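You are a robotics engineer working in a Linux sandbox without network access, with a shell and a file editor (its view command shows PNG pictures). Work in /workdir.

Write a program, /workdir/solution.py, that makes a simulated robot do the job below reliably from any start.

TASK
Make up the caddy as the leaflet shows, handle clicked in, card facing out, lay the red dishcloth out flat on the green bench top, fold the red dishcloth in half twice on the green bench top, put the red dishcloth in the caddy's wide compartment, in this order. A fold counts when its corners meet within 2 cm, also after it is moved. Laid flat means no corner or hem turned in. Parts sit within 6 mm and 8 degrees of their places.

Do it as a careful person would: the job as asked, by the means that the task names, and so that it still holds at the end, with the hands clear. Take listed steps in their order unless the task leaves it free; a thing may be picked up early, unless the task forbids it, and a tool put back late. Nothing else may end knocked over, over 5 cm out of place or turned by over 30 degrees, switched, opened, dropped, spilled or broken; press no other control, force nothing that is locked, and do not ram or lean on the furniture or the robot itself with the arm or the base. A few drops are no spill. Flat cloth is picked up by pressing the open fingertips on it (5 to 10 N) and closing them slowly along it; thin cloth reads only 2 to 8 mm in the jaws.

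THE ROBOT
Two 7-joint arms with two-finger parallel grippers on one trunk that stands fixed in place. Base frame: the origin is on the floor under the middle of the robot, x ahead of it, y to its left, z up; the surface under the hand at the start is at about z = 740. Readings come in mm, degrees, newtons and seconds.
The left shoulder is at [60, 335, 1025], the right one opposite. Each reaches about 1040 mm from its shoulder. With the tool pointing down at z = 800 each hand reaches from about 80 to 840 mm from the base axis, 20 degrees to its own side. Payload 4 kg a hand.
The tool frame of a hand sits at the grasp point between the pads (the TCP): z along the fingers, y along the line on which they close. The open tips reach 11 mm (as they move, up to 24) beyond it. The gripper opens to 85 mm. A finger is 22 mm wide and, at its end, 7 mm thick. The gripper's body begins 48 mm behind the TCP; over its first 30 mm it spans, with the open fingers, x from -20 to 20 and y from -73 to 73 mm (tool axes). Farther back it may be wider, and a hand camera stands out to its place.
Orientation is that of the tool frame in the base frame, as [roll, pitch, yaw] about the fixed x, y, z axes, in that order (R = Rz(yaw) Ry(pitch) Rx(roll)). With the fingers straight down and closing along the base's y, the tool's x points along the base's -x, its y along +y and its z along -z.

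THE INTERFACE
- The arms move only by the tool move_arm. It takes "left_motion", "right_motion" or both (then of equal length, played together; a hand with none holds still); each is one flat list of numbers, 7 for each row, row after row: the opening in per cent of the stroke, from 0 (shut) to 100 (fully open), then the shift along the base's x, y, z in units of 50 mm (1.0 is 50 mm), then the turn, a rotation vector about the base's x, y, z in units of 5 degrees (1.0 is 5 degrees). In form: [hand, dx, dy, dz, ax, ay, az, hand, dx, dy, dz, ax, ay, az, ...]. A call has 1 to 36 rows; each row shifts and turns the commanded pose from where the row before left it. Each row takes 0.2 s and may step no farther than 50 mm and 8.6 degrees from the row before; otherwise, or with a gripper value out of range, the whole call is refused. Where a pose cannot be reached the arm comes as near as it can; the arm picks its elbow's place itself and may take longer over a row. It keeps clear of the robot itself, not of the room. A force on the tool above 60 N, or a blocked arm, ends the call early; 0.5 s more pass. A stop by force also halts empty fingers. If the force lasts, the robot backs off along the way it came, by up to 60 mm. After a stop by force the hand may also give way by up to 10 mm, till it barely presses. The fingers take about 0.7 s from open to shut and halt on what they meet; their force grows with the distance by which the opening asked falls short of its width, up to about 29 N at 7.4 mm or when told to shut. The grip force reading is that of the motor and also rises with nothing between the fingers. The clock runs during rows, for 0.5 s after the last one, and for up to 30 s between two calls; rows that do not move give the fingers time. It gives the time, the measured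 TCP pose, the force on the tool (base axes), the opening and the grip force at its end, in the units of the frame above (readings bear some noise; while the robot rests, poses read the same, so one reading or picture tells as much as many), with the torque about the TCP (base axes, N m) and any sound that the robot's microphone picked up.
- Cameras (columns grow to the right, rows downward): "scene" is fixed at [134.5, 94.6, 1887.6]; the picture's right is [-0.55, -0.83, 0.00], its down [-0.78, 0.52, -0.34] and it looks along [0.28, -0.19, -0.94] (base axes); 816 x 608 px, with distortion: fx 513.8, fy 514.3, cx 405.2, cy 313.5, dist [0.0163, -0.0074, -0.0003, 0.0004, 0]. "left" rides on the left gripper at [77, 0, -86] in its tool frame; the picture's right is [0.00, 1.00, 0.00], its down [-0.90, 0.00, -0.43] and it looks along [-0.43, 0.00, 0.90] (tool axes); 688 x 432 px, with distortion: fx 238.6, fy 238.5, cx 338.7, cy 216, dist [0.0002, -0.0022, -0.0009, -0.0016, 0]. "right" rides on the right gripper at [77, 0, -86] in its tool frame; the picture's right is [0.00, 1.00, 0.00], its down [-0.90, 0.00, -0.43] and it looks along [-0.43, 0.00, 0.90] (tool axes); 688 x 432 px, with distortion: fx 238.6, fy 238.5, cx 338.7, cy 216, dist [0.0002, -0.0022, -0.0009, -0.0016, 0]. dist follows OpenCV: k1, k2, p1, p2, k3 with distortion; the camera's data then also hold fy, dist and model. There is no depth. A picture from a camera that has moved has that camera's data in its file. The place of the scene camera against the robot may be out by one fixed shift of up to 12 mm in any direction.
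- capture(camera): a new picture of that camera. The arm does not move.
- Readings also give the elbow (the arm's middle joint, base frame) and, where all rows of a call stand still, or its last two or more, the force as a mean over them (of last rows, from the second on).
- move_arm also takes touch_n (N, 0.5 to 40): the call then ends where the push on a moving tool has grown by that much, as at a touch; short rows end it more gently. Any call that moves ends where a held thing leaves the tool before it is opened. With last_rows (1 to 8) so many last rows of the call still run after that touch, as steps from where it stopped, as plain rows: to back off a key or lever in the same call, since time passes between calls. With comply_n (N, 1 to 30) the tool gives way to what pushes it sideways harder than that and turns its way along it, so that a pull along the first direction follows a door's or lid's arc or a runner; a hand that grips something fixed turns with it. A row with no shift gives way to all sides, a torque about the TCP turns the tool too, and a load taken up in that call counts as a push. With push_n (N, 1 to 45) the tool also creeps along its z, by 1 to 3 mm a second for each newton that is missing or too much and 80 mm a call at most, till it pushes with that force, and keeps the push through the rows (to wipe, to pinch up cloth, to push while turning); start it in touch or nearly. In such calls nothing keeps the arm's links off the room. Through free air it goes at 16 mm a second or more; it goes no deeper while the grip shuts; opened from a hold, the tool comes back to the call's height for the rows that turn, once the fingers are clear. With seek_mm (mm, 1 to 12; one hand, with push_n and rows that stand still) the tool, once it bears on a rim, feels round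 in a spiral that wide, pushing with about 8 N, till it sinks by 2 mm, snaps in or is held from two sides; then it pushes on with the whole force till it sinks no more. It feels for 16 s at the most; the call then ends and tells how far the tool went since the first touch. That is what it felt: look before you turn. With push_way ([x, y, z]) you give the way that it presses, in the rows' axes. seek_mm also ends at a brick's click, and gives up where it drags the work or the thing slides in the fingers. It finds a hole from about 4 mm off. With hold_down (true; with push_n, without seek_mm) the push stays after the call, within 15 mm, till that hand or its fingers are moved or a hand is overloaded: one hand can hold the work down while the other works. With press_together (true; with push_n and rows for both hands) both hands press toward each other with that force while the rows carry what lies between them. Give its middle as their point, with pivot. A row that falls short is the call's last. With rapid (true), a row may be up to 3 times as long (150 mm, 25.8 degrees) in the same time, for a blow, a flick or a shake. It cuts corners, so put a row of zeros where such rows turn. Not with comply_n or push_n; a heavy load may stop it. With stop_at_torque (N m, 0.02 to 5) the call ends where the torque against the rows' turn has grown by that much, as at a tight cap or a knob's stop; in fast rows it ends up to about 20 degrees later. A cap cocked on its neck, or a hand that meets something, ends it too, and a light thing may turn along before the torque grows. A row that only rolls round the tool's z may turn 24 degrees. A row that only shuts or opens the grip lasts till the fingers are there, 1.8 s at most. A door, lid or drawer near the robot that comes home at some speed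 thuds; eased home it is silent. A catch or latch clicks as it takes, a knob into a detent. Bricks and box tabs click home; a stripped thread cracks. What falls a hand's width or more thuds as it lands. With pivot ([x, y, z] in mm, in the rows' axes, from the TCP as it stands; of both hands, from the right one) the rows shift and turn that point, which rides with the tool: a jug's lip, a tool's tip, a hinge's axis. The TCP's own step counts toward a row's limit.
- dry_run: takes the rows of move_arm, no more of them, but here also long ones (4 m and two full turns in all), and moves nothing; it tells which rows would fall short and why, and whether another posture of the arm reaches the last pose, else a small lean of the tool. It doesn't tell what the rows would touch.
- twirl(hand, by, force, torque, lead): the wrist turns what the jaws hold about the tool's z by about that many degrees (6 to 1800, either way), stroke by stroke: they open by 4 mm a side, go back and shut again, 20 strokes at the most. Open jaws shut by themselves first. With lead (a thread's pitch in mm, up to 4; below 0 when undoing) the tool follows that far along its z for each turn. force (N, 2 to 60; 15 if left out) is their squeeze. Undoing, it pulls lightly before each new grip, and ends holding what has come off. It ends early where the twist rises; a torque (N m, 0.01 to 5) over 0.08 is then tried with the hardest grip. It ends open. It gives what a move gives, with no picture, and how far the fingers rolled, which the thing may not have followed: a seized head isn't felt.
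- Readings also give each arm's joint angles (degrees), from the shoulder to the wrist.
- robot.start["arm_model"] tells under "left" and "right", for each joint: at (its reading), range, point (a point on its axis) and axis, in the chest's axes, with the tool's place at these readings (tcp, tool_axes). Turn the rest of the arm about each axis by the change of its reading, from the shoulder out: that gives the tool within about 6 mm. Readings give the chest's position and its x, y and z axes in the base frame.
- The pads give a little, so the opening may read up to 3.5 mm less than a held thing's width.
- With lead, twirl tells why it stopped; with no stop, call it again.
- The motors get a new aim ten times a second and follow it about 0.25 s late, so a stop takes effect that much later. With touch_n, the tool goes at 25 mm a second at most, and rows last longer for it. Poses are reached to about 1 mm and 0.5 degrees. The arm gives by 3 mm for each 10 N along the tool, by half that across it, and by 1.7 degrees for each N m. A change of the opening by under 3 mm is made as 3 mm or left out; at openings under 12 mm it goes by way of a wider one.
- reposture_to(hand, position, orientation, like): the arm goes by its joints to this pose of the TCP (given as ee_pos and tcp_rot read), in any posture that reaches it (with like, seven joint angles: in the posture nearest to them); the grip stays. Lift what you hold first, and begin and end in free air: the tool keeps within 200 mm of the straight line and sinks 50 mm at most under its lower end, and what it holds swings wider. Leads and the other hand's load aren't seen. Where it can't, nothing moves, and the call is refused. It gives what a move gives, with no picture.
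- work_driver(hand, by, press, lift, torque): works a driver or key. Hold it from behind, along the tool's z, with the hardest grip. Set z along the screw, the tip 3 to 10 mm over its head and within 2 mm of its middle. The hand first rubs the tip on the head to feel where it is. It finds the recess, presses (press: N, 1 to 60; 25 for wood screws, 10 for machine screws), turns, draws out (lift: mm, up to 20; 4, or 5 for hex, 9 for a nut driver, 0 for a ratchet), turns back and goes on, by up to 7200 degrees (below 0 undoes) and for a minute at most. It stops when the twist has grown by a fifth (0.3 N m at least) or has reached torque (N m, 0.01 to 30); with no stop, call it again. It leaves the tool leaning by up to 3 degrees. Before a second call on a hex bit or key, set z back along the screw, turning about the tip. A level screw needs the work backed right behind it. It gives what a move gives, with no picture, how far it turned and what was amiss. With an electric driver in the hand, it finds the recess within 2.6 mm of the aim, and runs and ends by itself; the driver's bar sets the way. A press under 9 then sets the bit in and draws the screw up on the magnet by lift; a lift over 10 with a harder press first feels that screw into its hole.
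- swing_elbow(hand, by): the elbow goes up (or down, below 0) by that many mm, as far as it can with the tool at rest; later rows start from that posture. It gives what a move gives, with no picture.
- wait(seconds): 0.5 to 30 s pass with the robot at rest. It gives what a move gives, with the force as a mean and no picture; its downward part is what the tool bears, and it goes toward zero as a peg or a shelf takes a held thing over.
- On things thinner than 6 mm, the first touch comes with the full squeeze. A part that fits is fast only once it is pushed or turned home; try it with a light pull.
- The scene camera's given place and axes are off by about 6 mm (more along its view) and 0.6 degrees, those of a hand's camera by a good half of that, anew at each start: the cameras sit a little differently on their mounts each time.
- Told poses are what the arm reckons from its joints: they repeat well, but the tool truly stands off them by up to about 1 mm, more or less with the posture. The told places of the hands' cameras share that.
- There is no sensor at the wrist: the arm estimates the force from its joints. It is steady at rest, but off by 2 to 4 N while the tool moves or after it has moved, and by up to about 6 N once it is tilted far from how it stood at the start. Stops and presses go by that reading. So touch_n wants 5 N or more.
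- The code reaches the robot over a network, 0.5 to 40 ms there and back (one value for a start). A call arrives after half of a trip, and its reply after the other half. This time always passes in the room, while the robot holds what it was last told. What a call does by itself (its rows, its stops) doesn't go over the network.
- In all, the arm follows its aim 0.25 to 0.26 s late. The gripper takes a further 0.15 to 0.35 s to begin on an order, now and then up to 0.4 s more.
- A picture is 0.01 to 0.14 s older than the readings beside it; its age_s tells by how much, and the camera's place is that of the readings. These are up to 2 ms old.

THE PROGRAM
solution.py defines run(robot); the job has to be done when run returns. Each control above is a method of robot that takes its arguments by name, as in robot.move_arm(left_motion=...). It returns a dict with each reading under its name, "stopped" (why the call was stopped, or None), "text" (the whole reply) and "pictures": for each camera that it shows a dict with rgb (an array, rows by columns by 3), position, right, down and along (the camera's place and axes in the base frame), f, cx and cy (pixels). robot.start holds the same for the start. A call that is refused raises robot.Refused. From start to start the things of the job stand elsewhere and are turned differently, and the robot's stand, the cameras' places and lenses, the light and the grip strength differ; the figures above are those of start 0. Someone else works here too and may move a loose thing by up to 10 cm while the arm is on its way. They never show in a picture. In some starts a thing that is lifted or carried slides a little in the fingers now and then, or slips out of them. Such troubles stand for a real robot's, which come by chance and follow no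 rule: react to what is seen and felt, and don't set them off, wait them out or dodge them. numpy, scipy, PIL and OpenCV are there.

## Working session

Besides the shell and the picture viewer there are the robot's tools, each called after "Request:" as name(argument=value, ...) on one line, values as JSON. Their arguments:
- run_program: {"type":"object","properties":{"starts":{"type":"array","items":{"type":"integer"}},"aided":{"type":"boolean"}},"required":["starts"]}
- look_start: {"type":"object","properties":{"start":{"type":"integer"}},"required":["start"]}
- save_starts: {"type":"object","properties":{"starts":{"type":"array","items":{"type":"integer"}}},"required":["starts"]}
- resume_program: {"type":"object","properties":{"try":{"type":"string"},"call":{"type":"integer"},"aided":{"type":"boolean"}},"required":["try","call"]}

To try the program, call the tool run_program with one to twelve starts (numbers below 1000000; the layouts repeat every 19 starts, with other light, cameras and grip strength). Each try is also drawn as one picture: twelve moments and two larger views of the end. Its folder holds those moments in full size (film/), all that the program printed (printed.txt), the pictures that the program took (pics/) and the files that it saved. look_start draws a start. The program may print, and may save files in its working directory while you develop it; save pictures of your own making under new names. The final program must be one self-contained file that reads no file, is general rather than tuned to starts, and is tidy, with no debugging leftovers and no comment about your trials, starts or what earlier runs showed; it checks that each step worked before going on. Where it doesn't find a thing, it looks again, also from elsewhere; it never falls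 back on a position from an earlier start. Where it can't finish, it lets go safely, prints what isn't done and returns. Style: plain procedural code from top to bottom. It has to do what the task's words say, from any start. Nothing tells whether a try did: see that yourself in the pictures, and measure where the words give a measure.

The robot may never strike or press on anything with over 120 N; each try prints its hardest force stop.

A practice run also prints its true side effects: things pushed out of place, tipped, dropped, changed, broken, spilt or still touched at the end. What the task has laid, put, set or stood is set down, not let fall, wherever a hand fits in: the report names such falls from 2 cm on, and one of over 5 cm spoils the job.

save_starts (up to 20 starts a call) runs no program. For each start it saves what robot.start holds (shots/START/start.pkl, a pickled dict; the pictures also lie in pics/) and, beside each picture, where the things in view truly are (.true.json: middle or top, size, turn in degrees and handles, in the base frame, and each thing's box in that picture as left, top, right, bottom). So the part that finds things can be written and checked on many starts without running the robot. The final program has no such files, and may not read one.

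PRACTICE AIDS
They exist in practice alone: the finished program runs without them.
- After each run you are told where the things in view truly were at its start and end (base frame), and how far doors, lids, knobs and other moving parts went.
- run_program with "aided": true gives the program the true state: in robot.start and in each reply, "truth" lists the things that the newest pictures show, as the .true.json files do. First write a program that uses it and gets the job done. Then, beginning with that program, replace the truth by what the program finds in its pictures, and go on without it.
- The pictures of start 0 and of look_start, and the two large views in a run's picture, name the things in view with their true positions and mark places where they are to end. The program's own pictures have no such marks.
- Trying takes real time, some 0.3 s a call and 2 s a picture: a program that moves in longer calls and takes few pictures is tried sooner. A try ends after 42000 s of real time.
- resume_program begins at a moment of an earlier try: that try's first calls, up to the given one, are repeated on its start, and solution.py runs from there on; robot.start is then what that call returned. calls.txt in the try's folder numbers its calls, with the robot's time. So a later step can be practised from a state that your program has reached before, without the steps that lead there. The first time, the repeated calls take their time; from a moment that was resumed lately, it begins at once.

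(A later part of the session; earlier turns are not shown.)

```bash
cd /workdir; cat src/a_head.py src/b_motion.py; cat dev/st.py; cat dev/build.py
```

```text
from contextlib import suppress

import cv2
import numpy as np
from scipy.ndimage import gaussian_filter
from scipy.optimize import least_squares
from scipy.spatial.transform import Rotation

HANDS = ("left", "right")
SHOULDER = {"left": np.array([60.0, 335.0, 1025.0]), "right": np.array([60.0, -335.0, 1025.0])}
SIDE_OF = {"left": 1, "right": -1}
EASY_JOINTS = [0, 22, 0, 86, 0, 72, 0]
CAMERA_IN_TOOL = np.array([77.0, 0.0, -86.0])
SIGHT_IN_TOOL = np.array([-0.15, 0.0, 1.0])
FINGER_ROW = 245
BENCH_Z = 740.0
TRAY_Z = 746.0
CADDY_Z = 744.0
CLEAR_Z = 885.0
AHEAD, LEFTWARD = np.eye(2)
TIP = 24.0
SIDE = 290.0
STRIPE = 11.0
CHECK = SIDE / 6 - STRIPE
ROUNDS = 20
ATTEMPTS = 5
STEPS = ("making up the caddy", "laying the dishcloth out flat", "folding it twice", "putting it in the caddy")

COLOURS = {"teal": (-1.15, 0.5, 0.5), "white": (0, 0, 1), "pale": (-0.6, 0, 1.3), "wood": (1, 0, -1.5), "green": (-0.8, 1, -0.2)}
HOLE_X = -6.3
HOLES = {"brush": (64, 23.2), "tub": (0, 25.4), "bottle": (-64, 22.4)}

# The parts in the leaflet's order: place on the tray (from the insert), place in the caddy (foot above its floor),
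# fingertips on the part, turn and lean of the tool against the part, width in the jaws, depth of the seat.
PARTS = {
    "insert": dict(tray=(0, 0, 0), home=(-110, 0, 0), tips=(29, 0, 33), turn=180, lean=15, width=50, depth=36),
    "handle": dict(tray=(65, 0, 0), home=(-58.4, 0, 0), tips=(0, 0, 104), turn=270, lean=0, width=6, depth=36),
    "brush": dict(tray=(-100, -72, -90), home=(HOLE_X, 64, 0), tips=(0, 0, 60), turn=180, lean=0, width=31, depth=30),
    "tub": dict(tray=(-100, 0, -90), home=(HOLE_X, 0, 0), tips=(0, 0, 72), turn=180, lean=0, width=47, depth=30),
    "bottle": dict(tray=(-100, 72, -90), home=(HOLE_X, -64, 0), tips=(0, 0, 109), turn=180, lean=0, width=24, depth=30),
    "card": dict(tray=(-168, 50, -90), home=(50, -108.3, 8), tips=(0, 0, 40), turn=180, lean=0, width=1, depth=28),
    "pad": dict(tray=(-168, -62, -90), home=(50, 120, 8), tips=(0, 0, 36), turn=270, lean=0, width=62, depth=24),
}
# How each thing is looked at: the point aimed at, the tool's turn against the thing, and the tool's height.
VIEWS = {"caddy": ((0, 15), 270, 995), "insert": ((-60, 0), 180, 960), "handle": ((55, 0), 180, 960),
         "brush": ((-40, 0), 180, 930), "tub": ((-35, 0), 180, 930), "bottle": ((-30, 0), 180, 940),
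         "card": ((0, 70), 180, 930), "pad": ((0, 0), 270, 900), "fallen pad": ((0, 0), 270, 900)}
# Where the caddy is held to slide it, empty and made up: the point, the tool's height, the width in the jaws.
BY_CHANNEL = ((-58.4, 0), 780, 15)
BY_POCKET = ((50, 121), 768, 72)

state = {}


class Trouble(Exception):
    """A step that cannot be completed."""


class Setback(Trouble):
    """A step that went wrong and may be begun anew."""


class Slipped(Setback):
    """A held thing has left the fingers."""


# ---------------------------------------------------------------- geometry

def unit(v):
    v = np.asarray(v, float)
    return v / max(np.linalg.norm(v), 1e-9)


def heading(angle):
    return np.array([np.cos(np.radians(angle)), np.sin(np.radians(angle))])


def left_of(way):
    return np.array([-way[1], way[0]])


def angle_of(v):
    return float(np.degrees(np.arctan2(v[1], v[0])))


def wrap(angle, period=360.0):
    return (angle + period / 2) % period - period / 2


def turn_matrix(vector):
    return Rotation.from_rotvec(vector, degrees=True).as_matrix()


def pose(xy, z, yaw, lean=(0.0, 0.0)):
    """A tool pose: place, yaw, and the lean of the fingers towards x and y in degrees."""
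    return np.array([xy[0], xy[1], z, yaw, lean[0], lean[1]], float)


def tool_axes(p):
    return turn_matrix([p[5], -p[4], 0]) @ turn_matrix([0, 0, p[3]]) @ np.diag([-1.0, 1.0, -1.0])


def shifted(p, dxy=(0.0, 0.0), dz=0.0):
    return p + np.array([dxy[0], dxy[1], dz, 0, 0, 0])


def at_height(p, z):
    return shifted(p, dz=z - p[2])


# ---------------------------------------------------------------- arms

def other(hand):
    return "right" if hand == "left" else "left"


def note(reply):
    """Keeps a reply's readings and follows each tool's yaw without wrapping it."""
    state["reply"] = reply
    state["clicked"] = state.get("clicked") or "snap" in reply["text"] or "click" in reply["text"]
    for hand in HANDS:
        axes = Rotation.from_euler("xyz", reply[hand + "_tcp_rot"], degrees=True).as_matrix()
        lean = unit(axes[:2, 2]) * np.degrees(np.arccos(np.clip(-axes[2, 2], -1, 1)))
        upright = turn_matrix([-lean[1], lean[0], 0]) @ axes
        place = np.array(reply[hand + "_ee_pos"], float)
        expected = easy_yaw(hand, place) - SIDE_OF[hand] * reply[hand + "_joint angles"][6]
        yaw = expected + wrap(angle_of(-upright[:2, 0]) - expected)
        state[hand] = pose(place, place[2], yaw, lean)
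    return reply


def here(hand):
    return state[hand].copy()


def width(hand):
    return state["reply"][hand + "_width"]


def force(hand):
    return np.array(state["reply"][hand + "_wrist_force"], float)


def row(hand, start, end, opening=None):
    turn = Rotation.from_matrix(tool_axes(end) @ tool_axes(start).T).as_rotvec(degrees=True)
    opening = state["opening"][hand] if opening is None else opening
    return [min(100.0, opening / 0.85), *((end - start)[:3] / 50), *(turn / 5)]


def play(rows, **options):
    """Plays rows for one or both hands, up to the first stop."""
    count = len(next(iter(rows.values())))
    calls = -(-count // 36)
    for part in np.array_split(np.arange(count), calls):
        motion = {hand + "_motion": [float(v) for i in part for v in rows[hand][i]] for hand in rows}
        reply = note(state["robot"].move_arm(**motion, **options))
        if reply["stopped"]:
            break
    return reply


def steps_along(paths, stride, turn):
    """The hands' poses, in step, through equally long lists of poses, at most so many mm and degrees apart."""
    steps = {hand: [here(hand)] for hand in paths}
    for leg in zip(*paths.values()):
        ways = [end - steps[hand][-1] for hand, end in zip(paths, leg)]
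        count = max(max(np.linalg.norm(w[:3]) / stride, np.linalg.norm(w[3:]) / turn) for w in ways)
        for hand, end in zip(paths, leg):
            steps[hand] += list(np.linspace(steps[hand][-1], end, max(1, int(np.ceil(count))) + 1)[1:])
    return steps


def can_follow(paths):
    """Whether the arms could go through these poses, by a dry run."""
    steps = steps_along(paths, 400, 60)
    motion = {h + "_motion": [float(v) for a, b in zip(s, s[1:]) for v in row(h, a, b)] for h, s in steps.items()}
    text = state["robot"].dry_run(**motion)["text"]
    if "every row is in reach" not in text: print("dry", text[:300])  #D
    return "every row is in reach" in text


def move_both(paths, speed=220.0, turn=40.0, **options):
    """Moves the hands through equally long lists of poses, in step, at mm/s and degrees/s."""
    while True:
        steps = steps_along(paths, speed / 5, turn / 5)
        reply = play({h: [row(h, a, b) for a, b in zip(s, s[1:])] for h, s in steps.items()}, **options)
        interrupted = "left the tool" in (reply["stopped"] or "")
        if interrupted:
            note(state["robot"].wait(seconds=0.7))
        check_holds()
        if not interrupted:
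            break
        done = int(np.argmin(sum(np.linalg.norm(np.array(s[1:]) - here(h), axis=1) for h, s in steps.items())))
        paths = {h: s[min(done + 2, len(s) - 1):] for h, s in steps.items()}
    if not options:
        for hand in paths:
            if np.linalg.norm((here(hand) - steps[hand][-1])[:3]) > 12:
                raise Setback(f"the {hand} arm did not get where it was sent")
    return reply


def check_holds():
    """Raises Slipped if a hand that should hold something has shut on nothing."""
    for hand, least in list(state["holds"].items()):
        if width(hand) < least:
            del state["holds"][hand]
            raise Slipped(f"the {hand} hand lost its hold")


def move(hand, *poses, **options):
    return move_both({hand: poses}, **options)


def set_opening(hand, opening):
    """The opening that the hand's next rows ask for."""
    state["opening"][hand] = opening


def grip(hands, opening, step=85.0, **options):
    """Brings the fingers to an opening, by at least the step in each row."""
    hands = [hands] if isinstance(hands, str) else hands
    count = max(1, int(min(abs(state["opening"][h] - opening) for h in hands) / step))
    plan = {}
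    for hand in hands:
        openings = np.linspace(state["opening"][hand], opening, count + 1)[1:]
        plan[hand] = [row(hand, here(hand), here(hand), w) for w in openings]
        set_opening(hand, opening)
        state["holds"].pop(hand, None)
    return play(plan, **options)


def easy_yaw(hand, xy):
    """The yaw at which the last joint is in the middle of its range."""
    return angle_of(np.asarray(xy[:2]) - SHOULDER[hand][:2]) + 180


def twist_of(hand, p):
    """By how much a pose turns the last joint beyond its comfortable range."""
    return max(0, abs(p[3] - easy_yaw(hand, p)) - 158)


def nearest_yaw(hand, xy, yaw, period=180.0, near=None):
    """Of the yaws that differ by the period, the comfortable one nearest to the present one."""
    near = here(hand)[3] if near is None else near
    return min((yaw + period * k for k in range(-8, 9)), key=lambda y: abs(y - near) + 100 * twist_of(hand, pose(xy, 0, y)))


def wrist_of(hand, p):
    """The way from shoulder to wrist; the arm is straight when it is 735 mm long."""
    return p[:3] - 310 * tool_axes(p)[:, 2] - SHOULDER[hand]


def stretch_of(hand, p):
    return np.linalg.norm(wrist_of(hand, p))


def cramped(hand, p):
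    """Whether a pose folds the elbow shut, stands the upper arm upright or brings the tool in line with the forearm."""
    wrist, tool = wrist_of(hand, p), tool_axes(p)[:, 2]
    length = np.clip(np.linalg.norm(wrist), 200, 730)
    rise = np.arctan2(wrist[2], np.linalg.norm(wrist[:2]))
    upper_arm = np.degrees(rise + np.arccos((length ** 2 + 78645) / (842 * length)))
    forearm = np.degrees(rise - np.arccos((length ** 2 - 78645) / (628 * length)))
    return length < 255 or upper_arm > 85 or forearm - angle_of([tool[:2] @ unit(wrist[:2]), tool[2]]) < 11


def within_reach(hand, p):
    """The pose, leaned so that the arm is neither stretched straight nor cramped."""
    away = unit(p[:2] - SHOULDER[hand][:2])
    p = p.copy()
    for _ in range(45):
        if stretch_of(hand, p) > 690:
            p[4:] += away
        elif cramped(hand, p):
            p[4] -= 1
        else:
            break
    return p


def travel(hand, *poses, speed=240.0):
    """Moves a hand through free air, leaning it on the way wherever the arm needs that."""
    path = [here(hand), *poses]
    steps = []
    for start, end in zip(path, path[1:]):
        count = int(max(np.linalg.norm((end - start)[:3]) / (speed / 5 - 4), np.linalg.norm((end - start)[3:]) / 8)) + 1
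        steps += [within_reach(hand, p) for p in np.linspace(start, end, count + 1)[1:]]
    move(hand, *steps, speed=speed, turn=42)


def go_to(hand, p, z=930.0):
    """Goes up to a height at least, across, and down to a pose."""
    z = max(z, p[2], here(hand)[2])
    travel(hand, at_height(here(hand), z), at_height(p, z), p)


def rest_pose(hand):
    place = SHOULDER[hand][:2] + [360, 200 * SIDE_OF[hand]]
    return pose(place, 1000, easy_yaw(hand, place))


def rest(hand):
    """Takes a hand out to its own side, unless it is there."""
    if np.linalg.norm((here(hand) - rest_pose(hand))[:3]) > 20:
        go_to(hand, rest_pose(hand))


def withdraw(hand):
    """Takes an empty hand up and aside from wherever it has stopped, and on to an easy posture."""
    aside = shifted(here(hand), 90 * SIDE_OF[hand] * LEFTWARD)
    with suppress(Setback):
        travel(hand, shifted(here(hand), dz=60), at_height(aside, max(aside[2], 950)))
    with suppress(state["robot"].Refused):
        ready_arm(hand)


def ready_arm(hand):
    """Brings an arm to an easy posture, with the elbow up and the last joint centred."""
    p = pose(SHOULDER[hand][:2] + [450, 0], 1020, 180)
    turn = Rotation.from_matrix(tool_axes(p)).as_euler("xyz", degrees=True)
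    note(state["robot"].reposture_to(hand=hand, position=p[:3].tolist(), orientation=turn.tolist(), like=EASY_JOINTS))

def restore(robot):
    dev_init(robot); state.update({'front': np.int64(227), 'middle': np.array([407. , -84.2]), 'tray edge': np.float64(156.39902838692166), 'caddy': np.array([ 393.9, -459.9,   -0.5]), 'mount': {'left': np.array([-2. ,  2.8, -3.8, -0.2, -0.1,  0. ]), 'right': np.array([-1.1,  3.4,  3.6, -0.1, -0.2,  0.1])}, 'tray': np.array([433.3, 267.5,   0.3]), 'right end': np.int64(-635)}); state["cloth"] = np.array([402.0, -14.0])
def OC(): return np.array(T("red dishcloth")["own_corners"])
import sys, glob, re
src = ''.join(open(f).read() for f in sorted(glob.glob('/workdir/src/*.py')))
if len(sys.argv) > 1:
    src = src.replace('def run(robot):', 'def real_run(robot):') + open('/workdir/dev/devwrap.py').read() + open('/workdir/dev/common.py').read() + ''.join(open(a).read() for a in sys.argv[1:])
else:
    src = re.sub(r'(?m)^.*  #D\n', '', src).replace('except Setback as setback:', 'except Setback:')
compile(src, 'solution.py', 'exec')
open('/workdir/solution.py', 'w').write(src)
```

```bash
cd /workdir; cat src/c_camera.py; cat dev/f13.py; cat dev/devwrap.py dev/common.py
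```

```text
# ---------------------------------------------------------------- cameras

def take(camera):
    """A new picture, with the camera's place and axes corrected for how it sits on its mount."""
    picture = dict(state["robot"].capture(camera=camera)["pictures"][camera])
    picture["position"] = np.asarray(picture["position"], float)
    picture["axes"] = np.stack([picture[k] for k in ("right", "down", "along")], 1)
    picture["free rows"] = FINGER_ROW - 35 * (camera in state["holds"])
    picture["calibrated"] = state["mount"][camera].any()
    return remounted(picture, state["mount"][camera])


def remounted(picture, mount):
    """The picture with its camera shifted and turned in its own axes."""
    axes = picture["axes"]
    return {**picture, "position": picture["position"] + axes @ mount[:3], "axes": axes @ turn_matrix(mount[3:])}


def project(picture, points):
    """Pixels of points in the base frame; what lies behind the camera falls far outside."""
    local = (np.asarray(points, float) - picture["position"]) @ picture["axes"]
    depth = np.maximum(local[..., 2], 1e-3)
    x, y = np.clip(local[..., 0] / depth, -3, 3), np.clip(local[..., 1] / depth, -3, 3)
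    k1, k2, p1, p2, k3 = picture["dist"]
    r2 = np.minimum(x * x + y * y, 4.0)
    gain = 1 + r2 * (k1 + r2 * (k2 + r2 * k3))
    u = picture["cx"] + picture["f"] * (x * gain + 2 * p1 * x * y + p2 * (r2 + 2 * x * x))
    v = picture["cy"] + picture["fy"] * (y * gain + p1 * (r2 + 2 * y * y) + 2 * p2 * x * y)
    return np.stack([u, v], -1)


def plan_view(picture, image, middle, half, z, step=1.0, unseen=0.0):
    """An image laid onto a level plane; rows run along y and columns along x."""
    ticks = np.arange(-half, half + step / 2, step)
    x, y = np.meshgrid(middle[0] + ticks, middle[1] + ticks)
    uv = project(picture, np.stack([x, y, np.full_like(x, z)], -1)).astype(np.float32)
    return cv2.remap(image, uv[..., 0], uv[..., 1], cv2.INTER_LINEAR, borderValue=unseen)


def view_pose(hand, target, z, yaw):
    """The pose at a height from which a point shows amid the part of the picture that the fingers leave free."""
    p = pose(target, z, nearest_yaw(hand, target, yaw, 360))
    for _ in range(6):
        p = within_reach(hand, pose(p, z, p[3]))
        camera, sight = p[:3] + tool_axes(p) @ CAMERA_IN_TOOL, tool_axes(p) @ SIGHT_IN_TOOL
        p[:2] += (target - camera - sight * (target[2] - camera[2]) / sight[2])[:2]
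    return p


def look(hand, target, z, yaw):
    go_to(hand, view_pose(hand, np.asarray(target, float), z, yaw))
    return take(hand)
"""fold-1 views: offset of the lower layer by picture against truth"""
import sys,glob,re; sys.path.insert(0,'/workdir')
from dev.viz import *
m=lib(); g=m.see_cloth.__globals__; g['print']=lambda *a,**k:None
oc=lambda r: np.array(tr(r,'red dishcloth')['own_corners'])
def mount_of(d):
    l=[x for x in open(d+'/log.txt') if 'calibrate left' in x]
    return np.array([float(v) for v in re.findall(r'\[([^\]]*)\]',l[-1])[2].split()])
out=[]
for run in sys.argv[1:]:
  for d in sorted(glob.glob('/workdir/runs/%s_start*'%run)):
    R=recs(d); n=0
    for k,r in enumerate(R):
        if r['call']=='move_arm' and 'slide_fingers' in r['who'] and 'fold_first' in r['who']: top=np.argsort(oc(R[k-3])[:,0])[:2]
        if r['call']=='capture' and 'fold_first' in r['who'] and 'view_cloth' in r['who'] and k+1<len(R) and 'fold_second' in R[k+1]['who']:
            n+=1
            c=oc(r); low=[i for i in range(4) if i not in top]
            tR,tL=sorted(top,key=lambda i:c[i,1]); lR,lL=sorted(low,key=lambda i:c[i,1])
            o=-(c[tR,1]-c[lR,1]+c[tL,1]-c[lL,1])/2
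            cloth=m.see_cloth(m.remounted(pic(r),mount_of(d)),c[:,:2].mean(0)+[70,0])
            mid,way,size=m.rectangle_of(cloth,m.LEFTWARD); back=m.left_of(way)
            e=[]
            for dist in (28,70,117):
                pt=mid+(size[1]/2-dist)*back; t,red=m.section(cloth,pt,way)
                e.append(2*((t[0]+t[-1])/2-(m.half_way(cloth,pt,way)-pt)@way))
            sy=m.from_pale_hem(cloth,mid+25*back,way)@way
            t,red=m.section(cloth,mid+25*way,-back); pale=red[3:9].mean()<red[20:30].mean()-0.4
            a,b=m.fold_line(cloth,-m.LEFTWARD); far=(mid-70*back)
            skew=m.unit(b-a)@way*145
            u=m.unit(b-a); v=m.left_of(u); cen=((c[tR,:2]+c[tL,:2])/2-a)@v; cl=((c[lR,:2]+c[lL,:2])/2-a)@v
            out.append((o,*e,sy,pale,skew,n,cen,cl,max(c[tR,2],c[tL,2])-740,np.linalg.norm(c[tR]-c[tL]),np.linalg.norm(c[lR]-c[lL])))
            print(d[-11:],n,'o %+.1f  pic %+.1f %+.1f %+.1f  pale hem %s, near hem pale %d  skew %+.1f'%(o,*e,'R' if sy>0 else 'L',pale,skew))
np.save('/tmp/o.npy',out)


# ======== dev ========
import time as _time, pickle as _pickle, builtins as _b, sys as _sys
np.set_printoptions(precision=1, suppress=True, linewidth=220)
_log = open("log.txt", "w")
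def print(*a, **k):
    _b.print("[%d %.1f]" % (_N[0], state.get("reply", {}).get("time_s", 0)), *a, file=_log); _log.flush()
_N = [0]; _REC = []
class _Proxy:
    def __init__(s, r): s.r = r; s.start = r.start; s.Refused = r.Refused; s.truth = {t["name"]: t for t in r.start.get("truth", [])}
    def __getattr__(s, name):
        f = getattr(s.r, name)
        def call(**kw):
            out = f(**kw); _N[0] += 1
            for t in out.get("truth", []) or []: s.truth[t["name"]] = t
            rec = {k: v for k, v in out.items() if k not in ("pictures",)}
            rec.update(call=name, n=_N[0], kw=kw, wall=_time.time(), who=[fr.f_code.co_name for fr in _frames()])
            if name == "capture":
                p = dict(out["pictures"][kw["camera"]]); cv2.imwrite("p%03d.png" % _N[0], np.ascontiguousarray(p.pop("rgb")[:, :, ::-1])); rec["pic"] = p
            with open("rec.pkl", "ab") as fh: _pickle.dump(rec, fh)
            if out.get("stopped") and "as was asked" not in out["stopped"]: print("STOP", out["stopped"][:110])
            return out
        return call
def _frames():
    f = _sys._getframe(2); o = []
    while f and len(o) < 7: o.append(f); f = f.f_back
    return o
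def T(name): return state["robot"].truth.get(name)
def TC():
    c = T("red dishcloth")
    if c:
        oc = np.array(c["own_corners"]); d = [int(np.linalg.norm(oc[i] - oc[j])) for i, j in ((0, 1), (1, 2), (2, 3), (3, 0), (0, 2), (1, 3))]
        print("      cloth", " ".join("%d,%d,%d" % (x, y, z - 740) for x, y, z in oc), "d", d, "open", c["lies_open"])
def SHOW(cloth):
    if cloth is None: return print("   see: nothing")
    c = T("red dishcloth"); oc = np.array(c["own_corners"]) if c else np.zeros((4, 3))
    def who(k): d = np.linalg.norm(oc[:, :2] - k["tip"], axis=1); return "%d:%.0f/f%.0f" % (d.argmin(), d.min(), k["flaw"])
    print("   see: area %.2f" % (cloth["area"] / SIDE ** 2), "whole" if cloth["whole"] else "CUT", [who(k) for k in cloth["all corners"]], "open", c and c["lies_open"])
def dev_init(robot):
    state.update(robot=robot, step=0, holds={}, mount={c: np.zeros(6) for c in ('left', 'right', 'scene')}, opening={h: (robot.start[h + "_width"] if robot.start[h + "_grasp_force"] < 8 else 0) for h in HANDS}); note(robot.start)
def run(robot):
    import traceback
    try: dev_main(_Proxy(robot))
    except Exception: print(traceback.format_exc()); _b.print("EXC", traceback.format_exc()[-300:])
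NAMES = {"insert": "white caddy insert", "handle": "teal caddy handle", "brush": "pot brush", "tub": "scouring powder tub", "bottle": "dish gel bottle", "card": "combo price card", "pad": "green scouring pad", "caddy": "teal caddy", "tray": "caddy parts tray"}
def tplace(name):
    t = T(NAMES[name])
    if not t: return np.full(3, np.nan)
    p = np.array([*t["centre"][:2], t["yaw"]], float)
    if name == "caddy":
        w = T("caddy's wide compartment"); p[:2] = on(p, (0, -11.5))
        if w: p[:2] = (p[:2] + on(np.array([*w["top"][:2], p[2]]), (-50, 0))) / 2
    return p
def ERR(name, place):
    d = place[:3] - tplace(name.replace("fallen ", "")); d[2] = wrap(d[2]); return d
def TRUE(name):
    t = T(NAMES[name])
    if not t: return None
    c = tplace("caddy"); d = tplace(name) - c
    return np.array([d[:2] @ heading(c[2]), d[:2] @ heading(c[2] + 90), wrap(d[2])]), t["tilt"], t["foot_top_z"]
```

```bash
cd /workdir; ls runs | tail -15; cat runs/062_start58/log.txt | cut -c1-260; echo; cat runs/057_start58/log.txt | cut -c1-260; echo; cat runs/063_start58/log.txt | cut -c1-260
```

```text
056_start74
056_start75
056_start76
056_start77
056_start78
057_start58
058_start58
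059_start58
060_start58
061_start58
062_start58
063_start58
064_start58
065_start58
066_start58
[2 460.9]    see: area 0.53 whole ['0:4/f2', '0:145/f2', '2:142/f5', '2:2/f6'] open 0.52
[2 460.9]       cloth 336,137,7 336,-158,3 337,-164,1 335,131,3 d [295, 6, 295, 7, 301, 289] open 0.52
[7 471.4] pinch [('left', array([426.8, -16.8, 766.2, 178. ,   0.2,   0.1]), 4.0)]
[7 471.4]       cloth 353,116,7 340,-134,3 341,-140,1 351,111,3 d [250, 6, 251, 6, 256, 245] open 0.41
[8 472.3]    lifted [4.0]
[10 474.2]       cloth 348,-17,31 365,-39,29 368,-20,20 360,-18,25 d [27, 21, 9, 13, 23, 21] open 0.08
[11 477.1]       cloth 446,-85,28 461,-53,26 443,-64,18 441,-74,22 d [35, 22, 10, 13, 23, 29] open 0.08
[12 479.0]       cloth 206,-18,9 224,18,6 205,6,-1 201,-9,3 d [40, 23, 16, 11, 26, 35] open 0.08
[13 482.5]       cloth 304,-43,10 304,-35,1 297,-31,2 299,-35,9 d [12, 8, 8, 9, 16, 9] open 0.26
[13 482.5] 3.6
[15 486.3]       cloth 306,-42,9 305,-34,1 298,-31,2 300,-34,9 d [11, 7, 7, 10, 15, 9] open 0.27
[17 489.8]    see: area 0.28 whole ['2:148/f7', '1:199/f5', '0:143/f7'] open 0.27
[17 489.8] juts [np.float64(9.166666666666664), np.float64(2.1666666666666643)]
[17 489.8] FOLDED [157.3 158.8] 1.12 jut 9.4
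[17 489.8]       cloth 306,-42,9 305,-34,1 298,-31,2 300,-34,9 d [11, 7, 7, 10, 15, 9] open 0.27
[17 489.8] juts [np.float64(9.166666666666664), np.float64(2.1666666666666643)]

[2 460.9]    see: area 0.53 whole ['0:3/f3', '0:145/f2', '2:142/f6', '2:1/f6'] open 0.52
[2 460.9]       cloth 336,137,7 336,-158,3 337,-164,1 335,131,3 d [295, 6, 295, 7, 301, 289] open 0.52
[7 471.4] pinch [('left', array([403.4, -13.9, 766.2, 177.7,   0.3,  -0.1]), 3.6)]
[7 471.4]       cloth 339,108,8 350,-135,3 351,-142,1 337,103,3 d [243, 7, 245, 7, 250, 238] open 0.4
[8 472.3]    lifted [3.6]
[13 478.1]       cloth 341,80,8 352,-103,3 353,-109,1 339,74,3 d [183, 6, 183, 8, 189, 177] open 0.3
[15 479.7]       cloth 333,-3,40 354,-49,37 365,-16,22 339,-3,37 d [50, 37, 32, 6, 38, 48] open 0.08
[17 482.6]       cloth 398,-82,39 435,-57,34 401,-46,20 396,-75,34 d [44, 38, 32, 8, 40, 42] open 0.08
[20 488.9]       cloth 203,-42,19 240,-11,16 203,-4,0 202,-34,14 d [48, 40, 33, 9, 42, 44] open 0.08
[21 492.4]       cloth 306,-47,6 308,-34,1 293,-22,1 306,-43,4 d [14, 19, 24, 4, 28, 9] open 0.26
[26 500.7]       cloth 309,-45,7 310,-34,1 295,-21,1 308,-43,5 d [12, 19, 25, 3, 28, 10] open 0.27
[30 508.6]    see: area 0.28 whole ['2:144/f12', '1:194/f8', '1:141/f5'] open 0.27
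[30 508.6] juts [np.float64(14.166666666666664), np.float64(2.1666666666666643)]
[30 508.6] FOLDED [162.2 162.8] 1.13 jut 14.3
[30 508.6]       cloth 309,-45,7 310,-34,1 295,-21,1 308,-43,5 d [12, 19, 25, 3, 28, 10] open 0.27
[30 508.6] juts [np.float64(14.166666666666664), np.float64(2.1666666666666643)]

[2 460.9]    see: area 0.53 whole ['0:2/f3', '0:145/f1', '2:142/f5', '2:0/f6'] open 0.52
[2 460.9]       cloth 336,137,7 336,-158,3 337,-164,1 335,131,3 d [295, 6, 295, 7, 301, 289] open 0.52
[7 471.6] pinch [('left', array([438.4, -13.6, 766.3, 177.9,   0.2,  -0.2]), 4.4)]
[7 471.6]       cloth 363,124,7 352,-140,3 353,-147,1 360,118,3 d [264, 7, 265, 7, 271, 258] open 0.42
[8 472.5]    lifted [4.4]
[10 474.4]       cloth 376,38,28 376,-37,23 395,-44,6 369,35,32 d [75, 26, 87, 8, 87, 72] open 0.1
[11 477.3]       cloth 405,-93,28 480,-61,22 472,-41,3 416,-100,33 d [81, 28, 86, 13, 88, 75] open 0.11
[12 479.4]       cloth 137,-7,12 240,18,3 253,33,1 146,-18,16 d [106, 19, 119, 14, 123, 101] open 0.12
[13 482.9]       cloth 303,-25,6 402,49,1 380,37,1 310,-40,6 d [123, 25, 104, 16, 98, 128] open 0.23
[13 482.9] 3.6
[15 486.6]       cloth 303,-24,7 402,49,1 380,38,1 311,-40,6 d [123, 24, 104, 17, 99, 127] open 0.23
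[17 490.1]    see: area 0.26 whole ['2:101/f6', '1:65/f6', '2:103/f7'] open 0.23
[17 490.1] juts [np.float64(2.1666666666666643), np.float64(8.166666666666664)]
[17 490.1] FOLDED [154.4 151.2] 1.04 jut 8.4
[17 490.1]       cloth 303,-24,7 402,49,1 380,38,1 311,-40,6 d [123, 24, 104, 17, 99, 127] open 0.23
[17 490.1] juts [np.float64(2.1666666666666643), np.float64(8.166666666666664)]
```

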